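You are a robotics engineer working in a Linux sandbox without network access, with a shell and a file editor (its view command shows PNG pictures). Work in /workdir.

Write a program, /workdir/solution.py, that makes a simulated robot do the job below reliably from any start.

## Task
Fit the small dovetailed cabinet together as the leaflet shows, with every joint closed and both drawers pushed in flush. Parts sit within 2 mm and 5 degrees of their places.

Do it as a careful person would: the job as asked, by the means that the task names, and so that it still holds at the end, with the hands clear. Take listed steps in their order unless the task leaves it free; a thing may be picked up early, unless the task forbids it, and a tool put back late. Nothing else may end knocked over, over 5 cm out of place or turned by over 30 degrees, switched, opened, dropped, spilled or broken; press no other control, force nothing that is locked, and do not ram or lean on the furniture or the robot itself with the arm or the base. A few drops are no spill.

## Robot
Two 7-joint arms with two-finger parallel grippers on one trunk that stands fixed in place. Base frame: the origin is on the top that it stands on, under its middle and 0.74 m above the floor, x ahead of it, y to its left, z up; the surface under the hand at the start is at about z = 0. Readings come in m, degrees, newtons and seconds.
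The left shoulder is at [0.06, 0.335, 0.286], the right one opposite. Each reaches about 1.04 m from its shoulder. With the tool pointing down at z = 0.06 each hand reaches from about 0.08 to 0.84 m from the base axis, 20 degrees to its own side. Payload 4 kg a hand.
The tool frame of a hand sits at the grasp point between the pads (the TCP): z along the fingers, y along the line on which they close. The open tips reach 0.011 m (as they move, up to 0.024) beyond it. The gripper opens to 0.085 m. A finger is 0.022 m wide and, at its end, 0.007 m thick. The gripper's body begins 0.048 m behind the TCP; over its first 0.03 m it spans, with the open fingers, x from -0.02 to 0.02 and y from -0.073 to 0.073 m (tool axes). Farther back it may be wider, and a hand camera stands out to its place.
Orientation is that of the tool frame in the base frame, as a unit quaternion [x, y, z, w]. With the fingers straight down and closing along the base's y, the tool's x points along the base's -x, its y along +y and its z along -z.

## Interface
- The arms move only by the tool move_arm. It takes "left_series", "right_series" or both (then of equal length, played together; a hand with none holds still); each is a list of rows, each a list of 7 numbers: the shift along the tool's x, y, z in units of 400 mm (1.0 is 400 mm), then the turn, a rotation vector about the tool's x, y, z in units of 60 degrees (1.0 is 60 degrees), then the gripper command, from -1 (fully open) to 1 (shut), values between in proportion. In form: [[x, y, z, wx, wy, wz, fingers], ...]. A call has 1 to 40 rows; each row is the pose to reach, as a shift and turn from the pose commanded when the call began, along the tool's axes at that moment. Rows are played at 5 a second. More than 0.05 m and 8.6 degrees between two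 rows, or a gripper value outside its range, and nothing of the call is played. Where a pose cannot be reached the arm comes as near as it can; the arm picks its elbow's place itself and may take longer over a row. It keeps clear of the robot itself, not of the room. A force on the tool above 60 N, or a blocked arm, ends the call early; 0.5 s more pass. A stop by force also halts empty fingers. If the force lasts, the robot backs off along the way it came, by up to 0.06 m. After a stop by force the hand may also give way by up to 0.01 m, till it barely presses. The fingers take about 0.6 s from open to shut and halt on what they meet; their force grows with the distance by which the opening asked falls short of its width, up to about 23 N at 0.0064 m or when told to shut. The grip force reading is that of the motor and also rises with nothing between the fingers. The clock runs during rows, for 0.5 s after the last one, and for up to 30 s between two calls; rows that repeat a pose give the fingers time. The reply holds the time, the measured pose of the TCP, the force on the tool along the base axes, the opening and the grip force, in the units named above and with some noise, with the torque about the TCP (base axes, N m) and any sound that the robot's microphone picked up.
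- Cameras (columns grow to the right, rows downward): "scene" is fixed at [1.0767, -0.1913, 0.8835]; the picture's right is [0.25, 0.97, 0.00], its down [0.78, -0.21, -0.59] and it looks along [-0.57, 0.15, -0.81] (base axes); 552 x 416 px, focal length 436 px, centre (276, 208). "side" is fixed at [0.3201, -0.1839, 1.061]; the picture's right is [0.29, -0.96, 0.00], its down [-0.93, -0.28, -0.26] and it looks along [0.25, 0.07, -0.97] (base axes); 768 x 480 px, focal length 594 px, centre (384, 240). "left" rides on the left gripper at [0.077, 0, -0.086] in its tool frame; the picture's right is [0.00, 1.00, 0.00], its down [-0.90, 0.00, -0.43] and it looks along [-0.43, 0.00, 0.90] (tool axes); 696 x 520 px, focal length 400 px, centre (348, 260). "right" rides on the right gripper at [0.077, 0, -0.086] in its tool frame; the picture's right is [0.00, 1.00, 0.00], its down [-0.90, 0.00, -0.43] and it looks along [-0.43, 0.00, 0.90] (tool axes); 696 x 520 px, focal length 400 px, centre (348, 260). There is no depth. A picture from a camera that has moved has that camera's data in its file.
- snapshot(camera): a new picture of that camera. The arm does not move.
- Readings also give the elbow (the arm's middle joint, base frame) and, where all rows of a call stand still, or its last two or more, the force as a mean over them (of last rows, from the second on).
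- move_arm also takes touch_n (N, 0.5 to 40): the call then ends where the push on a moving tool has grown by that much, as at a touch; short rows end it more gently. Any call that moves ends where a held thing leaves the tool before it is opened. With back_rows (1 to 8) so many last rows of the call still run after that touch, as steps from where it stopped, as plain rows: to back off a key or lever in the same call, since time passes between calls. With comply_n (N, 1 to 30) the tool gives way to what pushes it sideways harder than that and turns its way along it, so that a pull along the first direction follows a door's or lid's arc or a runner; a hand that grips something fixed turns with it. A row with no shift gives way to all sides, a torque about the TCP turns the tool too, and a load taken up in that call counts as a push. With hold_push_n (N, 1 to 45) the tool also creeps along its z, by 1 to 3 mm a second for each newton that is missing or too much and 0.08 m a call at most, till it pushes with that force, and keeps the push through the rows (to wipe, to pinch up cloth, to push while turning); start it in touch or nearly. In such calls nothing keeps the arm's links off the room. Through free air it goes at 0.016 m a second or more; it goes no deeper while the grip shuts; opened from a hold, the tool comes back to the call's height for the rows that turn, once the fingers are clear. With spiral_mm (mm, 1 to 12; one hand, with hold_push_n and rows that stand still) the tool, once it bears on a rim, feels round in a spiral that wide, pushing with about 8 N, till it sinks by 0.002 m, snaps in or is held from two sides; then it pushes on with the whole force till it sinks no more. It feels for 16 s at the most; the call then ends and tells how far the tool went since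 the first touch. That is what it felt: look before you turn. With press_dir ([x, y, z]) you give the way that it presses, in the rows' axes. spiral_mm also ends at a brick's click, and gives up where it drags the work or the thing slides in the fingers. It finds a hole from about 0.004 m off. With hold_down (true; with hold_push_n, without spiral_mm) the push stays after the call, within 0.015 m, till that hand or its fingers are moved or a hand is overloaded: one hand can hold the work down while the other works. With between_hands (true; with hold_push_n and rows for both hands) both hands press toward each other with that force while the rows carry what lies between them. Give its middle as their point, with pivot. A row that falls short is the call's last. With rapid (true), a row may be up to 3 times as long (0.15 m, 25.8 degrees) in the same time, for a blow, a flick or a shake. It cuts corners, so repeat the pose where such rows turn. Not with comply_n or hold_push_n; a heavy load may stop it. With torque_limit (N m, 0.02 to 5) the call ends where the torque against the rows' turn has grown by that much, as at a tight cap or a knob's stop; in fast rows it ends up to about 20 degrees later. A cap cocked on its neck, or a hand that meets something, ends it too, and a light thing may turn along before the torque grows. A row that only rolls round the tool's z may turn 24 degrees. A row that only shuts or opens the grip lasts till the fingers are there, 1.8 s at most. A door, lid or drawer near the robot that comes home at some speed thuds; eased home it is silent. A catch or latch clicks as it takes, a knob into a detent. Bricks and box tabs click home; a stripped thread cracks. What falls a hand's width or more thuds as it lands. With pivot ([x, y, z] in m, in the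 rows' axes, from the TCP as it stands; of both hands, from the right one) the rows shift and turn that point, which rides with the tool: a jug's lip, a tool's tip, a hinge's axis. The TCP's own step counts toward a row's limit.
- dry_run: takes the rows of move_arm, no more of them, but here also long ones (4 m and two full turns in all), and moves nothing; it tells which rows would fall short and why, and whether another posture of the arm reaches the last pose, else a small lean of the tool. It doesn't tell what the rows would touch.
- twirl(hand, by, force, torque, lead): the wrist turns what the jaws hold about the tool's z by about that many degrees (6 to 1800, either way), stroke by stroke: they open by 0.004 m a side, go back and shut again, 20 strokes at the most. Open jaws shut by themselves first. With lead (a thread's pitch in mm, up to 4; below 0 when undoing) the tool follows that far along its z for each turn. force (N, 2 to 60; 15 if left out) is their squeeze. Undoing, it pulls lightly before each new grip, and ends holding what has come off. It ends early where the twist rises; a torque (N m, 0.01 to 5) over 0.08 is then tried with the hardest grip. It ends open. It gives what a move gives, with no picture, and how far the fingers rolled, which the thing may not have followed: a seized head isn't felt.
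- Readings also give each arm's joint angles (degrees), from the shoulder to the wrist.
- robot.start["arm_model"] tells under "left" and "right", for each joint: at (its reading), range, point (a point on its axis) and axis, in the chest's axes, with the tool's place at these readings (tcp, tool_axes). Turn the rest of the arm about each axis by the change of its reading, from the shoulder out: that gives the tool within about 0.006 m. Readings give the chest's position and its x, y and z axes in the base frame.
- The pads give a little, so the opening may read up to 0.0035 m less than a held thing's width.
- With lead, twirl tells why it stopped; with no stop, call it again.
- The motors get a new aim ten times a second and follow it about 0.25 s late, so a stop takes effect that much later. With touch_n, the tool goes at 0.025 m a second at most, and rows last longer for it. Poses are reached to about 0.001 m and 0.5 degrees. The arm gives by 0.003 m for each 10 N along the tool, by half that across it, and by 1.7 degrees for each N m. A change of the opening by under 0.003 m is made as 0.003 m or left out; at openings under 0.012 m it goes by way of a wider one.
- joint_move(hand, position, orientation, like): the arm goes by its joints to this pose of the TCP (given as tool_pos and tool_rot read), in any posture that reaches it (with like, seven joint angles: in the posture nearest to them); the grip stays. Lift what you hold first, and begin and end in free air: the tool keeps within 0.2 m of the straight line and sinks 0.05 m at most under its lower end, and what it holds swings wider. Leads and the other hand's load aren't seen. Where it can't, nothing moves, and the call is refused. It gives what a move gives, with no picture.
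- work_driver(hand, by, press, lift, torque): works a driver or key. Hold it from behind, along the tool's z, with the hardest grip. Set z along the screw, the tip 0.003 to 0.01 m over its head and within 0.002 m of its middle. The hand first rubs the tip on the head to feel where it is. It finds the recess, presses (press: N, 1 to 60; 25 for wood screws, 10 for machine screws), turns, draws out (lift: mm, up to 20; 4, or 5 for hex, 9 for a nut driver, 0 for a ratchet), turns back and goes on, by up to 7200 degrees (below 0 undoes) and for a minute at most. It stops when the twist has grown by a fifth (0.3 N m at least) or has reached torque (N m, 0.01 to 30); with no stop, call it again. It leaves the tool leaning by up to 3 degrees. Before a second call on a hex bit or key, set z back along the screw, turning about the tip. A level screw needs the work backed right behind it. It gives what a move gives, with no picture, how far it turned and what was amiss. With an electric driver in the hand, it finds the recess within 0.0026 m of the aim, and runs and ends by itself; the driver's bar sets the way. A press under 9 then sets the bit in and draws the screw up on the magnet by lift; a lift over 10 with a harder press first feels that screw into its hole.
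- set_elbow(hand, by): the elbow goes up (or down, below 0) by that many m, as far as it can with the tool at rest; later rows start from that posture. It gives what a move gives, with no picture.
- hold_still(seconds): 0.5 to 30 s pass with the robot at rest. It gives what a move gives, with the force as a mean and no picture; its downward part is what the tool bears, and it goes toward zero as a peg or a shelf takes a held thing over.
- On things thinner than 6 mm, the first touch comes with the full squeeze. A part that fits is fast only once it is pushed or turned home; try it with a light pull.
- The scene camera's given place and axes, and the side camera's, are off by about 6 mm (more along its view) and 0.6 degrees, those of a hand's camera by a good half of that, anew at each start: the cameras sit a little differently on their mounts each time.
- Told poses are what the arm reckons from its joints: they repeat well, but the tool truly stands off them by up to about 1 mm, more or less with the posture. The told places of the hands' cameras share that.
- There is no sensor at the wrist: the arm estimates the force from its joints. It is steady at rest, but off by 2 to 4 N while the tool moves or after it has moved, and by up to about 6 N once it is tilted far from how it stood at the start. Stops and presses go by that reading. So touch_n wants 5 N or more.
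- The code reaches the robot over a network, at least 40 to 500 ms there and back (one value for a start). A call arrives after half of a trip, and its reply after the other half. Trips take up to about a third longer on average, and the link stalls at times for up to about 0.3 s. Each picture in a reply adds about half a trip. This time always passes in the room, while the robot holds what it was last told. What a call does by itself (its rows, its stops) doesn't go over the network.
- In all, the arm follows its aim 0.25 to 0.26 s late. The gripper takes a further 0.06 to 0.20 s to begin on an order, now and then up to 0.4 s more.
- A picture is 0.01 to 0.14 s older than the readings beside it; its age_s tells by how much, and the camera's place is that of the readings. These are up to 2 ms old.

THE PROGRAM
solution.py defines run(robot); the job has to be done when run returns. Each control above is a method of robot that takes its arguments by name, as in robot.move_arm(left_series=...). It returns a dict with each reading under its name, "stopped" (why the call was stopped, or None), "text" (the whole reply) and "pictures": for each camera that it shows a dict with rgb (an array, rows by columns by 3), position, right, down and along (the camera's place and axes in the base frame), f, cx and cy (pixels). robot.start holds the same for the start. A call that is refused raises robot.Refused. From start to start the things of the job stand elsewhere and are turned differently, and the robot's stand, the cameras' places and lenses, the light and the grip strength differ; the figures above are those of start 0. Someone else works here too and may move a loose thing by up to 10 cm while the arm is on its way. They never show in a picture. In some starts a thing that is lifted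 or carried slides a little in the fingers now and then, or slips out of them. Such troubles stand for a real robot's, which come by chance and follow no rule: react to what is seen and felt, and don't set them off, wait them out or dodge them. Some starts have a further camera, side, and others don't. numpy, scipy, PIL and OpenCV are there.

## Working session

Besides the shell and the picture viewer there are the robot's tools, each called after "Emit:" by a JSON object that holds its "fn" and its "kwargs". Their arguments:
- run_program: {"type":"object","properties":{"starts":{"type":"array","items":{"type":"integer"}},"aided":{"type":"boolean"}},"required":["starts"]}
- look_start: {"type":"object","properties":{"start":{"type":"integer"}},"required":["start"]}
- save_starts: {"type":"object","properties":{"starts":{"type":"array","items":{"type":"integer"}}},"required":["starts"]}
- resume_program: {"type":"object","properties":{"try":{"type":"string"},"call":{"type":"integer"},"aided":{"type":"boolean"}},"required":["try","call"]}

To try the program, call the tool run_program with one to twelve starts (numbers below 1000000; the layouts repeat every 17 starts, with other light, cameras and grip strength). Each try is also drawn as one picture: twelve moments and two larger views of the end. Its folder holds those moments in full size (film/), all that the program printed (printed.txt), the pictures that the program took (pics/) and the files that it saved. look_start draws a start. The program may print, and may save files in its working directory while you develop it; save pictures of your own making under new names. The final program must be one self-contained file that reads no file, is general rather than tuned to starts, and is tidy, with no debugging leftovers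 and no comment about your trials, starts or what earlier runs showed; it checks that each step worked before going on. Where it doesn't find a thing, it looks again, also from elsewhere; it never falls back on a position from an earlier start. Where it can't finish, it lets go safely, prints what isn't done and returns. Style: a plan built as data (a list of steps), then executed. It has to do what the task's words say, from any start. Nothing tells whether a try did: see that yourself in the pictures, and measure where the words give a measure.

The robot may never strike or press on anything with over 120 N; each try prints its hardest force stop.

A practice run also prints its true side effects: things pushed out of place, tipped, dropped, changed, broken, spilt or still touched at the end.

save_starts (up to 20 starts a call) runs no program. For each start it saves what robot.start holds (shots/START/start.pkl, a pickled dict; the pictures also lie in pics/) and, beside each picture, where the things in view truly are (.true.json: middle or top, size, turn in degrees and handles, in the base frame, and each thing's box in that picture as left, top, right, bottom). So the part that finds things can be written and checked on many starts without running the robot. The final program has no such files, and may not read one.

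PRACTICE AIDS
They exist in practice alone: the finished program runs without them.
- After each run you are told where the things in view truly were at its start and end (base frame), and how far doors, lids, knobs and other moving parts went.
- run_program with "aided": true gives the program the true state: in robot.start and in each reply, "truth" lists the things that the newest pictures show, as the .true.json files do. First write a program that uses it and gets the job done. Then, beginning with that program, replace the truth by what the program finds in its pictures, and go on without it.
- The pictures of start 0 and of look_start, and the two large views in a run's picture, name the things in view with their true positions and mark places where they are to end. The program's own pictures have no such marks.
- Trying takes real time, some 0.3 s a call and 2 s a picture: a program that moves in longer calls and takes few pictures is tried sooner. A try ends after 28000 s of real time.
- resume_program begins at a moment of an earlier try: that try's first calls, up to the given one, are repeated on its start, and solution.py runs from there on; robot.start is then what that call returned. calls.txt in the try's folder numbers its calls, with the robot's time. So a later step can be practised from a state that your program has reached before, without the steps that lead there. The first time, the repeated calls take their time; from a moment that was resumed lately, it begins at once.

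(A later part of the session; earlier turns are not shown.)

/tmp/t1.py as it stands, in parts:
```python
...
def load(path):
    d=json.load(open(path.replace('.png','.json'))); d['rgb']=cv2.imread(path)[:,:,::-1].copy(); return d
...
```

View /workdir/runs/010_start2/film.png

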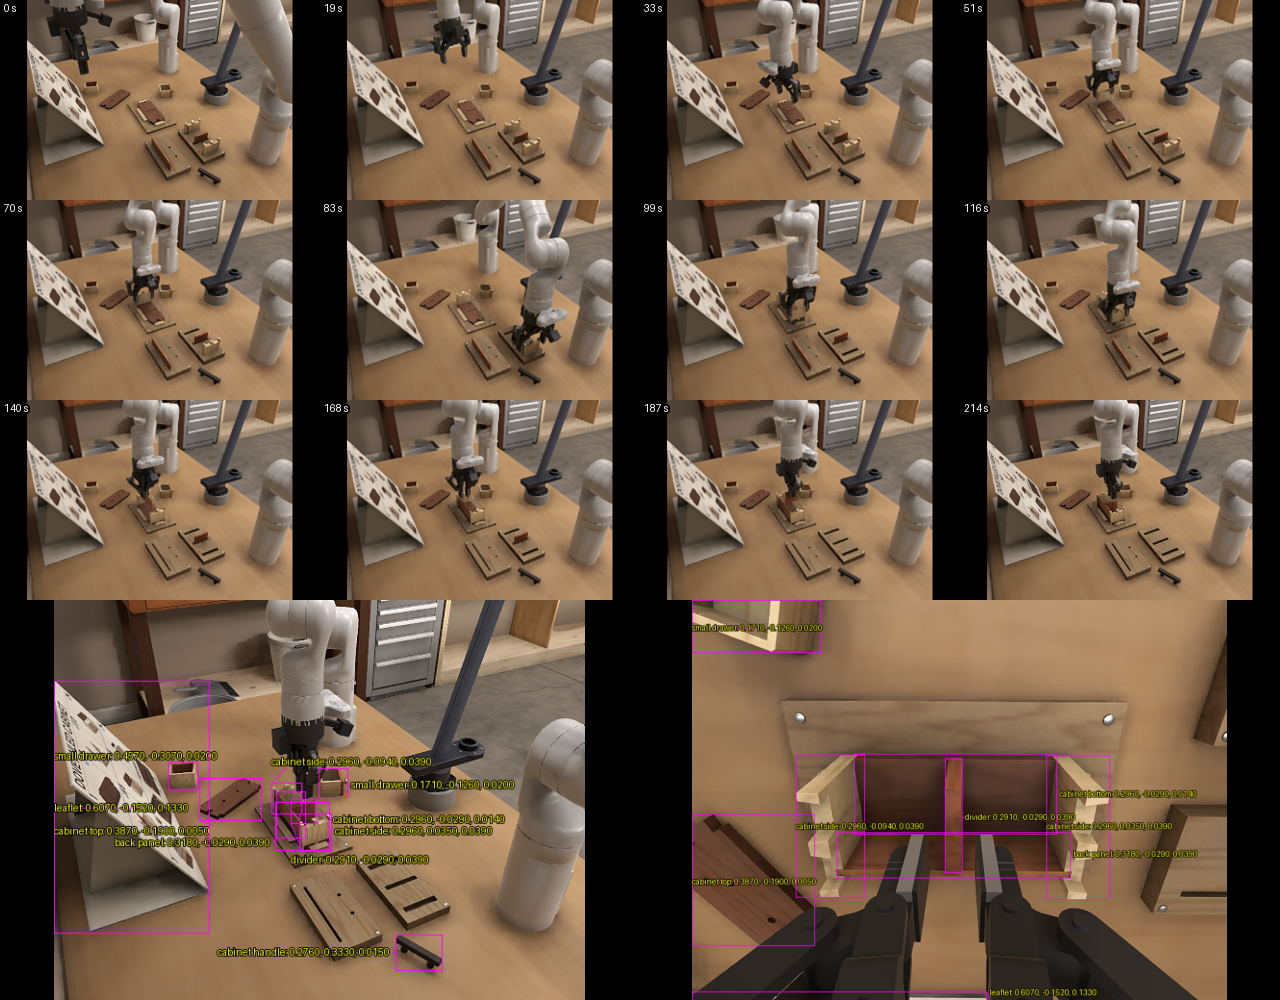

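```bash
cd /workdir && cat > dev/x2.py <<'EOF'
import numpy as np, pickle
from scipy.spatial.transform import Rotation as R
def run(robot):
    log=[]
    def P(r):
        T=np.eye(4); T[:3,3]=1000*np.array(r['right_tool_pos']); T[:3,:3]=R.from_quat(r['right_tool_rot']).as_matrix(); return T
    r=robot.joint_move(hand='right',position=[0.33,-0.12,0.14],orientation=[0,1,0,0])
    print(r['text'])
    C=np.eye(4); C[:3,3]=(330,-120,140); C[:3,:3]=R.from_quat([0,1,0,0]).as_matrix()
    def mv(tag,v,n=1,hold=0,**k):
        nonlocal C
        v=np.array(v,float)
        rows=[[*(v*(i+1)/n/np.repeat((400,60),3)).tolist(),-1] for i in range(n)]
        rows+=[rows[-1]]*hold
        r=robot.move_arm(right_series=rows,**k)
        D=np.eye(4); D[:3,3]=v[:3]; D[:3,:3]=R.from_rotvec(v[3:],degrees=True).as_matrix(); C=C@D
        E=np.linalg.inv(C)@P(r)
        log.append((tag,v,np.r_[E[:3,3],R.from_matrix(E[:3,:3]).as_rotvec(degrees=True)],r['right_joint angles'],r['right_force'],r['clock'],r['stopped']))
        return r
    for i in range(4): r=mv('zero',[0]*6)
    print(r['text'], r['right_tool_pos'], r['right_tool_rot'], r['right_joint angles'])
    for ax,st in ((0,.25),(1,.25),(2,.25),(3,.12),(5,.12)):
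        for s in (1,-1):
            for i in range(7):
                v=np.zeros(6); v[ax]=s*st; mv('a%d'%ax,v)
    for rep in range(3):
        for kw in ({},{'touch_n':8},{'hold':4}):
            mv('down'+str(kw),[0,0,13,0,0,0],n=10,**kw); mv('up',[0,0,-13,0,0,0],n=3)
    for i in range(3): mv('hold',[0]*6,hold=8)
    rng=np.random.default_rng(0)
    for i in range(12): mv('rnd',np.r_[rng.normal(0,.7,3),rng.normal(0,.3,3)],n=1,hold=(i%2)*5)
    pickle.dump(log,open('log.pkl','wb'))
    print('\n'*60)
EOF
cp dev/x2.py solution.py
```

```text
(no output)
```

Emit:
{"fn": "run_program", "kwargs": {"starts": [2]}}

```text
start 2: the program ran to its end; ended at 134 s after 108 calls; force stops 0; side effects: none; picture: runs/011_start2/film.png
truly, at the start (base frame, m): cabinet top middle [0.387, -0.19, 0.005], turned 30.0 degrees; cabinet side middle [0.215, 0.255, 0.036], turned 90.0 degrees; small drawer middle [0.171, -0.126, 0.02], turned -110.0 degrees; cabinet side middle [0.215, 0.145, 0.036], turned -90.0 degrees; small drawer middle [0.457, -0.307, 0.02], turned -17.0 degrees; divider middle [0.215, 0.2, 0.029], turned -90.0 degrees; back panel middle [0.367, 0.2, 0.028], turned -90.0 degrees; cabinet handle middle [0.276, 0.333, 0.015], turned -65.0 degrees; leaflet middle [0.607, -0.152, 0.133], turned -90.0 degrees; cabinet bottom middle [0.295, -0.03, 0.014], turned -90.0 degrees
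truly, at the end (base frame, m): cabinet top middle [0.387, -0.19, 0.005], turned 30.0 degrees; cabinet side middle [0.215, 0.255, 0.036], turned 90.0 degrees; small drawer middle [0.171, -0.126, 0.02], turned -110.0 degrees; cabinet side middle [0.215, 0.145, 0.036], turned -90.0 degrees; small drawer middle [0.457, -0.307, 0.02], turned -17.0 degrees; divider middle [0.215, 0.2, 0.029], turned -90.0 degrees; back panel middle [0.367, 0.2, 0.028], turned -90.0 degrees; cabinet handle middle [0.276, 0.333, 0.015], turned -65.0 degrees; cabinet bottom middle [0.295, -0.03, 0.014], turned -90.0 degrees; leaflet middle [0.607, -0.152, 0.133], turned -90.0 degrees
clock: 12.9
left_tool_pos: [0.5387, 0.0709, 0.3301]
left_tool_rot: [0.001, 1.0, 0.0, 0.0]
left_force: [-0.1, 0.1, 0.0]
left_torque: [0.0, -0.02, -0.01]
left_width: 0.0853
left_grip_force: 0.1
left_joint angles: [16.4, 35.4, -25.8, 55.9, 14.6, 91.4, 142.5]
left_elbow: [0.294, 0.268, 0.6301]
right_tool_pos: [0.33, -0.1201, 0.1395]
right_tool_rot: [0.0, 1.0, -0.001, -0.002]
right_force: [0.0, -0.2, -0.5]
right_torque: [0.07, 0.03, 0.06]
right_width: 0.0853
right_grip_force: 0.1
right_joint angles: [-10.9, 40.8, -73.8, 118.3, 47.0, 58.8, 92.8]
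right_elbow: [0.324, -0.3911, 0.608]
chest position: [-0.0002, 0.0001, 0.286]
chest axes: [[1.0, 0.0, 0.0], [0.0, 1.0, 0.0], [0.0, 0.0, 1.0]]
clock: 16.2
left_tool_pos: [0.5387, 0.0709, 0.3301]
left_tool_rot: [0.001, 1.0, 0.0, 0.0]
left_force: [-0.1, 0.1, 0.0]
left_mean force: [-0.14, 0.06, -0.03]
left_torque: [0.0, -0.03, 0.0]
left_width: 0.0853
left_grip_force: 0.0
left_joint angles: [16.4, 35.4, -25.8, 55.9, 14.6, 91.4, 142.5]
left_elbow: [0.294, 0.268, 0.6301]
right_tool_pos: [0.33, -0.1202, 0.1395]
right_tool_rot: [0.0, 1.0, -0.001, -0.002]
right_force: [0.0, -0.2, -0.5]
right_mean force: [-0.01, -0.19, -0.48]
right_torque: [0.07, 0.03, 0.06]
right_width: 0.0853
right_grip_force: 0.1
right_joint angles: [-10.9, 40.8, -73.8, 118.3, 47.0, 58.8, 92.7]
right_elbow: [0.3229, -0.3911, 0.608]
right joints allow a turn about the tool's z of: [360.0, -110.0]
chest position: [-0.0002, 0.0001, 0.286]
chest axes: [[1.0, 0.0, 0.0], [0.0, 1.0, 0.0], [0.0, 0.0, 1.0]] [0.33, -0.1202, 0.1395] [0.0, 1.0, -0.001, -0.002] [-10.9, 40.8, -73.8, 118.3, 47.0, 58.8, 92.7]
```

```bash
cd /workdir && python3 -c "
import pickle,numpy as np
np.set_printoptions(suppress=True,precision=2,linewidth=200,floatmode='fixed')
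L=pickle.load(open('runs/011_start2/log.pkl','rb'))
c=np.zeros(6)
for tag,v,e,q,f,t,s in L:
    c+=v
    if tag[0]=='a':
        k=int(tag[1]); print(tag,'%.2f->%.2f'%(c[k],c[k]+e[k]),e, end=' | ' if L.index((tag,v,e,q,f,t,s)) is None else '\n') if False else print(tag,'%5.2f>%5.2f'%(c[k],c[k]+e[k]),e)
    else: print(tag,v if tag=='rnd' else '',e,'%.1f'%t,s or '')
"
```

```text
zero  [-0.10 -0.20  0.50  0.11  0.23  0.00] 13.8 
zero  [-0.10 -0.20  0.50  0.11  0.23  0.00] 14.6 
zero  [ 0.00 -0.20  0.50  0.11  0.23  0.00] 15.4 
zero  [ 0.00 -0.20  0.50  0.11  0.23  0.00] 16.2 
a0  0.25>-0.10 [-0.35 -0.20  0.50  0.11  0.23  0.00]
a0  0.50> 0.00 [-0.50 -0.20  0.50  0.11  0.23  0.00]
a0  0.75> 0.90 [0.15 0.40 0.30 0.11 0.23 0.00]
a0  1.00> 0.80 [-0.20  0.40  0.30  0.11  0.23  0.00]
a0  1.25> 0.80 [-0.45  0.30  0.30  0.11  0.23  0.00]
a0  1.50> 0.80 [-0.70  0.40  0.30  0.11  0.23  0.00]
a0  1.75> 0.80 [-0.95  0.30  0.30  0.11  0.23  0.00]
a0  1.50> 0.80 [-0.70  0.30  0.30  0.11  0.23  0.00]
a0  1.25> 0.80 [-0.45  0.30  0.30  0.11  0.23  0.00]
a0  1.00> 0.80 [-0.20  0.30  0.30  0.11  0.23  0.00]
a0  0.75> 0.80 [0.05 0.30 0.30 0.11 0.23 0.00]
a0  0.50> 0.80 [0.30 0.30 0.30 0.11 0.23 0.00]
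a0  0.25> 0.80 [0.55 0.30 0.30 0.11 0.23 0.00]
a0  0.00>-0.20 [-0.20 -0.40  0.40  0.11  0.23  0.00]
a1  0.25>-0.40 [-0.10 -0.65  0.30  0.11  0.23  0.00]
a1  0.50>-0.40 [-0.10 -0.90  0.30  0.11  0.23  0.00]
a1  0.75> 0.80 [-0.50  0.05  0.30  0.11  0.23  0.00]
a1  1.00> 0.70 [-0.50 -0.30  0.40  0.11  0.23  0.00]
a1  1.25> 0.70 [-0.60 -0.55  0.40  0.11  0.23  0.00]
a1  1.50> 1.40 [ 0.40 -0.10  0.50  0.11  0.23  0.00]
a1  1.75> 1.30 [ 0.40 -0.45  0.50  0.11  0.23  0.00]
a1  1.50> 1.30 [ 0.40 -0.20  0.50  0.11  0.23  0.00]
a1  1.25> 1.30 [0.40 0.05 0.50 0.11 0.23 0.00]
a1  1.00> 1.30 [0.40 0.30 0.50 0.11 0.23 0.00]
a1  0.75> 1.30 [0.40 0.55 0.50 0.11 0.23 0.00]
a1  0.50> 1.30 [0.40 0.80 0.50 0.11 0.23 0.00]
a1  0.25>-0.40 [-0.10 -0.65  0.40  0.11  0.23  0.00]
a1  0.00>-0.30 [-0.10 -0.30  0.40  0.11  0.23  0.00]
a2  0.25> 0.40 [-0.10 -0.30  0.15  0.11  0.23  0.00]
a2  0.50> 0.40 [-0.10 -0.30 -0.10  0.11  0.23  0.00]
a2  0.75> 0.40 [-0.10 -0.30 -0.35  0.11  0.23  0.00]
a2  1.00> 0.40 [-0.10 -0.30 -0.60  0.11  0.23  0.00]
a2  1.25> 0.40 [-0.10 -0.30 -0.85  0.11  0.23  0.00]
a2  1.50> 1.70 [-0.10 -0.20  0.20  0.11  0.23  0.00]
a2  1.75> 1.60 [-0.20 -0.20 -0.15  0.11  0.23  0.00]
a2  1.50> 1.70 [-0.20 -0.20  0.20  0.11  0.23  0.00]
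a2  1.25> 1.70 [-0.10 -0.20  0.45  0.11  0.23  0.00]
a2  1.00> 0.50 [-0.20 -0.30 -0.50  0.11  0.23  0.00]
a2  0.75> 0.60 [-0.10 -0.30 -0.15  0.11  0.23  0.00]
a2  0.50> 0.60 [-0.10 -0.30  0.10  0.11  0.23  0.00]
a2  0.25> 0.60 [-0.10 -0.30  0.35  0.11  0.23  0.00]
a2  0.00> 0.60 [-0.10 -0.30  0.60  0.11  0.23  0.00]
a3  0.12> 0.11 [-0.10 -0.30  0.60 -0.01  0.23 -0.00]
a3  0.24> 0.11 [-0.10 -0.30  0.60 -0.13  0.23 -0.00]
a3  0.36> 0.11 [-0.10 -0.30  0.60 -0.25  0.23 -0.00]
a3  0.48> 0.34 [-0.10 -0.00 -0.40 -0.14 -0.34  0.00]
a3  0.60> 0.69 [-0.10 -0.00 -0.40  0.09  0.00  0.00]
a3  0.72> 0.69 [-0.10 -0.01 -0.40 -0.03  0.00  0.00]
a3  0.84> 0.69 [-0.10 -0.01 -0.40 -0.15  0.00  0.00]
a3  0.72> 0.69 [-0.10 -0.01 -0.40 -0.03  0.00  0.00]
a3  0.60> 0.69 [-0.10 -0.00 -0.40  0.09  0.00  0.00]
a3  0.48> 0.69 [-0.10 -0.00 -0.40  0.21  0.00  0.00]
a3  0.36> 0.69 [-0.10 -0.00 -0.40  0.33  0.00  0.00]
a3  0.24> 0.34 [ 0.00 -0.10 -0.40  0.10 -0.34  0.00]
a3  0.12> 0.34 [ 0.00 -0.10 -0.40  0.22 -0.34  0.00]
a3  0.00> 0.11 [-0.10 -0.10 -0.40  0.11  0.23  0.00]
a5  0.12> 0.00 [-0.10 -0.10 -0.30  0.11  0.23 -0.12]
a5  0.24> 0.00 [-0.10 -0.10 -0.40  0.12  0.23 -0.24]
a5  0.36> 0.46 [-0.00 -0.10 -0.30  0.12  0.23  0.10]
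a5  0.48> 0.46 [-0.10 -0.10 -0.30  0.12  0.23 -0.02]
a5  0.60> 0.46 [-0.10 -0.10 -0.30  0.12  0.23 -0.14]
a5  0.72> 0.46 [-0.10 -0.10 -0.30  0.12  0.23 -0.26]
a5  0.84> 1.03 [-0.00 -0.10 -0.30  0.12  0.23  0.19]
a5  0.72> 1.03 [-0.10 -0.10 -0.30  0.12  0.23  0.31]
a5  0.60> 0.57 [-0.10 -0.10 -0.30  0.12  0.23 -0.03]
a5  0.48> 0.57 [-0.00 -0.10 -0.30  0.12  0.23  0.09]
a5  0.36> 0.57 [-0.10 -0.10 -0.30  0.12  0.23  0.21]
a5  0.24> 0.57 [-0.10 -0.10 -0.30  0.12  0.23  0.33]
a5  0.12> 0.00 [-0.10 -0.10 -0.30  0.11  0.23 -0.12]
a5  0.00> 0.00 [ 0.00 -0.10 -0.20  0.11  0.23  0.00]
down{}  [-0.30  0.40  0.30  0.11  0.23  0.00] 76.4 
up  [0.20 0.20 0.30 0.11 0.23 0.00] 77.6 
down{'touch_n': 8}  [-0.20  0.20  0.20  0.11  0.23  0.00] 80.2 
up  [0.30 0.20 0.00 0.11 0.23 0.00] 81.4 
down{'hold': 4}  [ 0.30 -0.30 -0.20  0.11  0.23  0.00] 84.9 
up  [ 0.00 -0.40 -0.60  0.00  0.23  0.00] 86.1 
down{}  [-0.20  0.40 -0.00  0.11  0.23  0.00] 88.7 
up  [ 0.40  0.00 -0.40  0.11  0.23  0.00] 89.9 
down{'touch_n': 8}  [0.10 0.20 0.30 0.11 0.23 0.00] 92.5 
up  [-0.40 -0.40 -0.50  0.00  0.11  0.00] 93.8 
down{'hold': 4}  [-0.40  0.40 -0.00  0.11  0.23  0.00] 97.2 
up  [-0.30 -0.10  0.20  0.11  0.23  0.00] 98.4 
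down{}  [ 0.00 -0.10 -0.10  0.11  0.23  0.00] 101.0 
up  [ 0.10 -0.40  0.40  0.00  0.23  0.00] 102.2 
down{'touch_n': 8}  [-0.20  0.00 -0.40  0.11  0.23  0.00] 104.9 
up  [ 0.20 -0.20  0.00  0.11  0.23  0.00] 106.1 
down{'hold': 4}  [-0.30  0.30  0.40  0.11  0.23  0.00] 109.5 
up  [ 0.10 -0.20 -0.10  0.11  0.23  0.00] 110.7 
hold  [ 0.10 -0.10  0.10  0.11  0.23  0.00] 113.2 
hold  [ 0.10 -0.10  0.20  0.11  0.23  0.00] 115.6 
hold  [ 0.10 -0.10  0.20  0.11  0.23  0.00] 118.0 
rnd [ 0.09 -0.09  0.45  0.03 -0.16  0.11] [ 0.01 -0.01 -0.25  0.08  0.39 -0.11] 118.8 
rnd [ 0.91  0.66 -0.49 -0.38 -0.19  0.01] [ 0.50 -0.28  0.34  0.12 -0.11 -0.12] 120.7 
rnd [-1.63 -0.15 -0.87 -0.22 -0.16 -0.09] [ 0.62  0.59  0.22 -0.01 -0.18 -0.03] 121.5 
rnd [ 0.29  0.73 -0.09  0.41 -0.20  0.11] [ 0.34 -0.24  0.31 -0.07  0.25 -0.13] 123.3 
rnd [ 0.63  0.07 -0.52 -0.28 -0.14  0.07] [-0.51  0.10 -0.46 -0.14  0.16 -0.20] 124.1 
rnd [-0.71 -0.15 -0.11  0.16  0.06  0.11] [-0.31 -0.05 -0.35 -0.30  0.10  0.04] 125.9 
rnd [-0.46 -0.09  0.55  0.45 -0.38  0.45] [-0.35  0.24 -0.59 -0.06  0.01  0.15] 126.8 
rnd [ 0.94  0.55  0.19 -0.09  0.44  0.59] [-0.26  0.18  0.31 -0.19 -0.08  0.02] 128.6 
rnd [ 1.26  0.92  0.25 -0.36 -0.00  0.20] [-0.30  0.03 -0.06  0.18 -0.08 -0.17] 129.4 
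rnd [-0.90  0.28  0.30  0.21 -0.36 -0.20] [ 0.22  0.47 -0.26 -0.03  0.28  0.03] 131.2 
rnd [-0.31 -0.82  1.22 -0.15  0.10 -0.08] [-0.08  0.10 -0.26  0.12  0.18  0.22] 132.0 
rnd [ 1.11  0.92  0.44 -0.66  0.02  0.21] [-0.39 -0.63 -0.73 -0.03 -0.17 -0.10] 133.9 
```

```bash
cd /workdir && ls runs/010_start2/pics | tail -8; tail -60 runs/010_start2/printed.txt | grep -v '^$' | cut -c1-200; python3 -c "
import cv2,glob,numpy as np
f=sorted(glob.glob('runs/010_start2/pics/*right.png'))[-2:]
ims=[cv2.resize(cv2.imread(x)[130:370,148:548],None,fx=1.7,fy=1.7,interpolation=cv2.INTER_CUBIC) for x in f]
cv2.imwrite('pics/n.png',np.hstack(ims))"; cat runs/010_start2/pics/$(ls runs/010_start2/pics | grep json | tail -1) | head -c 600
```

```text
180_right.json
180_right.png
182_right.json
182_right.png
190_right.json
190_right.png
193_right.json
193_right.png
     observe rel [-0.28 -5.02 16.1  -0.05 -0.01  0.33] grip [-1.66 -0.19 25.77] jig [294.8  -29.84  -3.51  -0.42  -0.14 -89.84] grade 0.54 0.64
  #163 r move_  p [288.92 -28.95  52.56] F [ 0.  -0.2 -2.1] w 20.0 t 212  
  #164 r move_  p [287.52 -29.15 105.66] F [ 1.1 -1.1 -1.7] w 20.0 t 214  
  #165 r look [ 0.5  -0.58 -0.9 ]
SEATED divider [ 0.11  1.01 -8.01 -0.17  0.86 -0.18] 0.5484074672526128
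===== fit the top
TRANSFER None
Traceback (most recent call last):
  File "solution.py", line 1218, in run
    try: _run(robot)
         ~~~~^^^^^^^
  File "solution.py", line 1162, in run
    action(job, *arguments)
    ~~~~~~^^^^^^^^^^^^^^^^^
  File "solution.py", line 1139, in fit
    self.cell.engage(transfer.arm)
                     ^^^^^^^^^^^^
AttributeError: 'NoneType' object has no attribute 'arm'
real 416 cpu 19
{"position": [0.2107, -0.0292, 0.1918], "right": [-0.004, 1.0, -0.0044], "down": [0.9026, 0.0054, 0.4305], "along": [0.4305, -0.0023, -0.9026], "f": 400.5, "cx": 348.0, "cy": 260.0, "age_s": 0.025}
```

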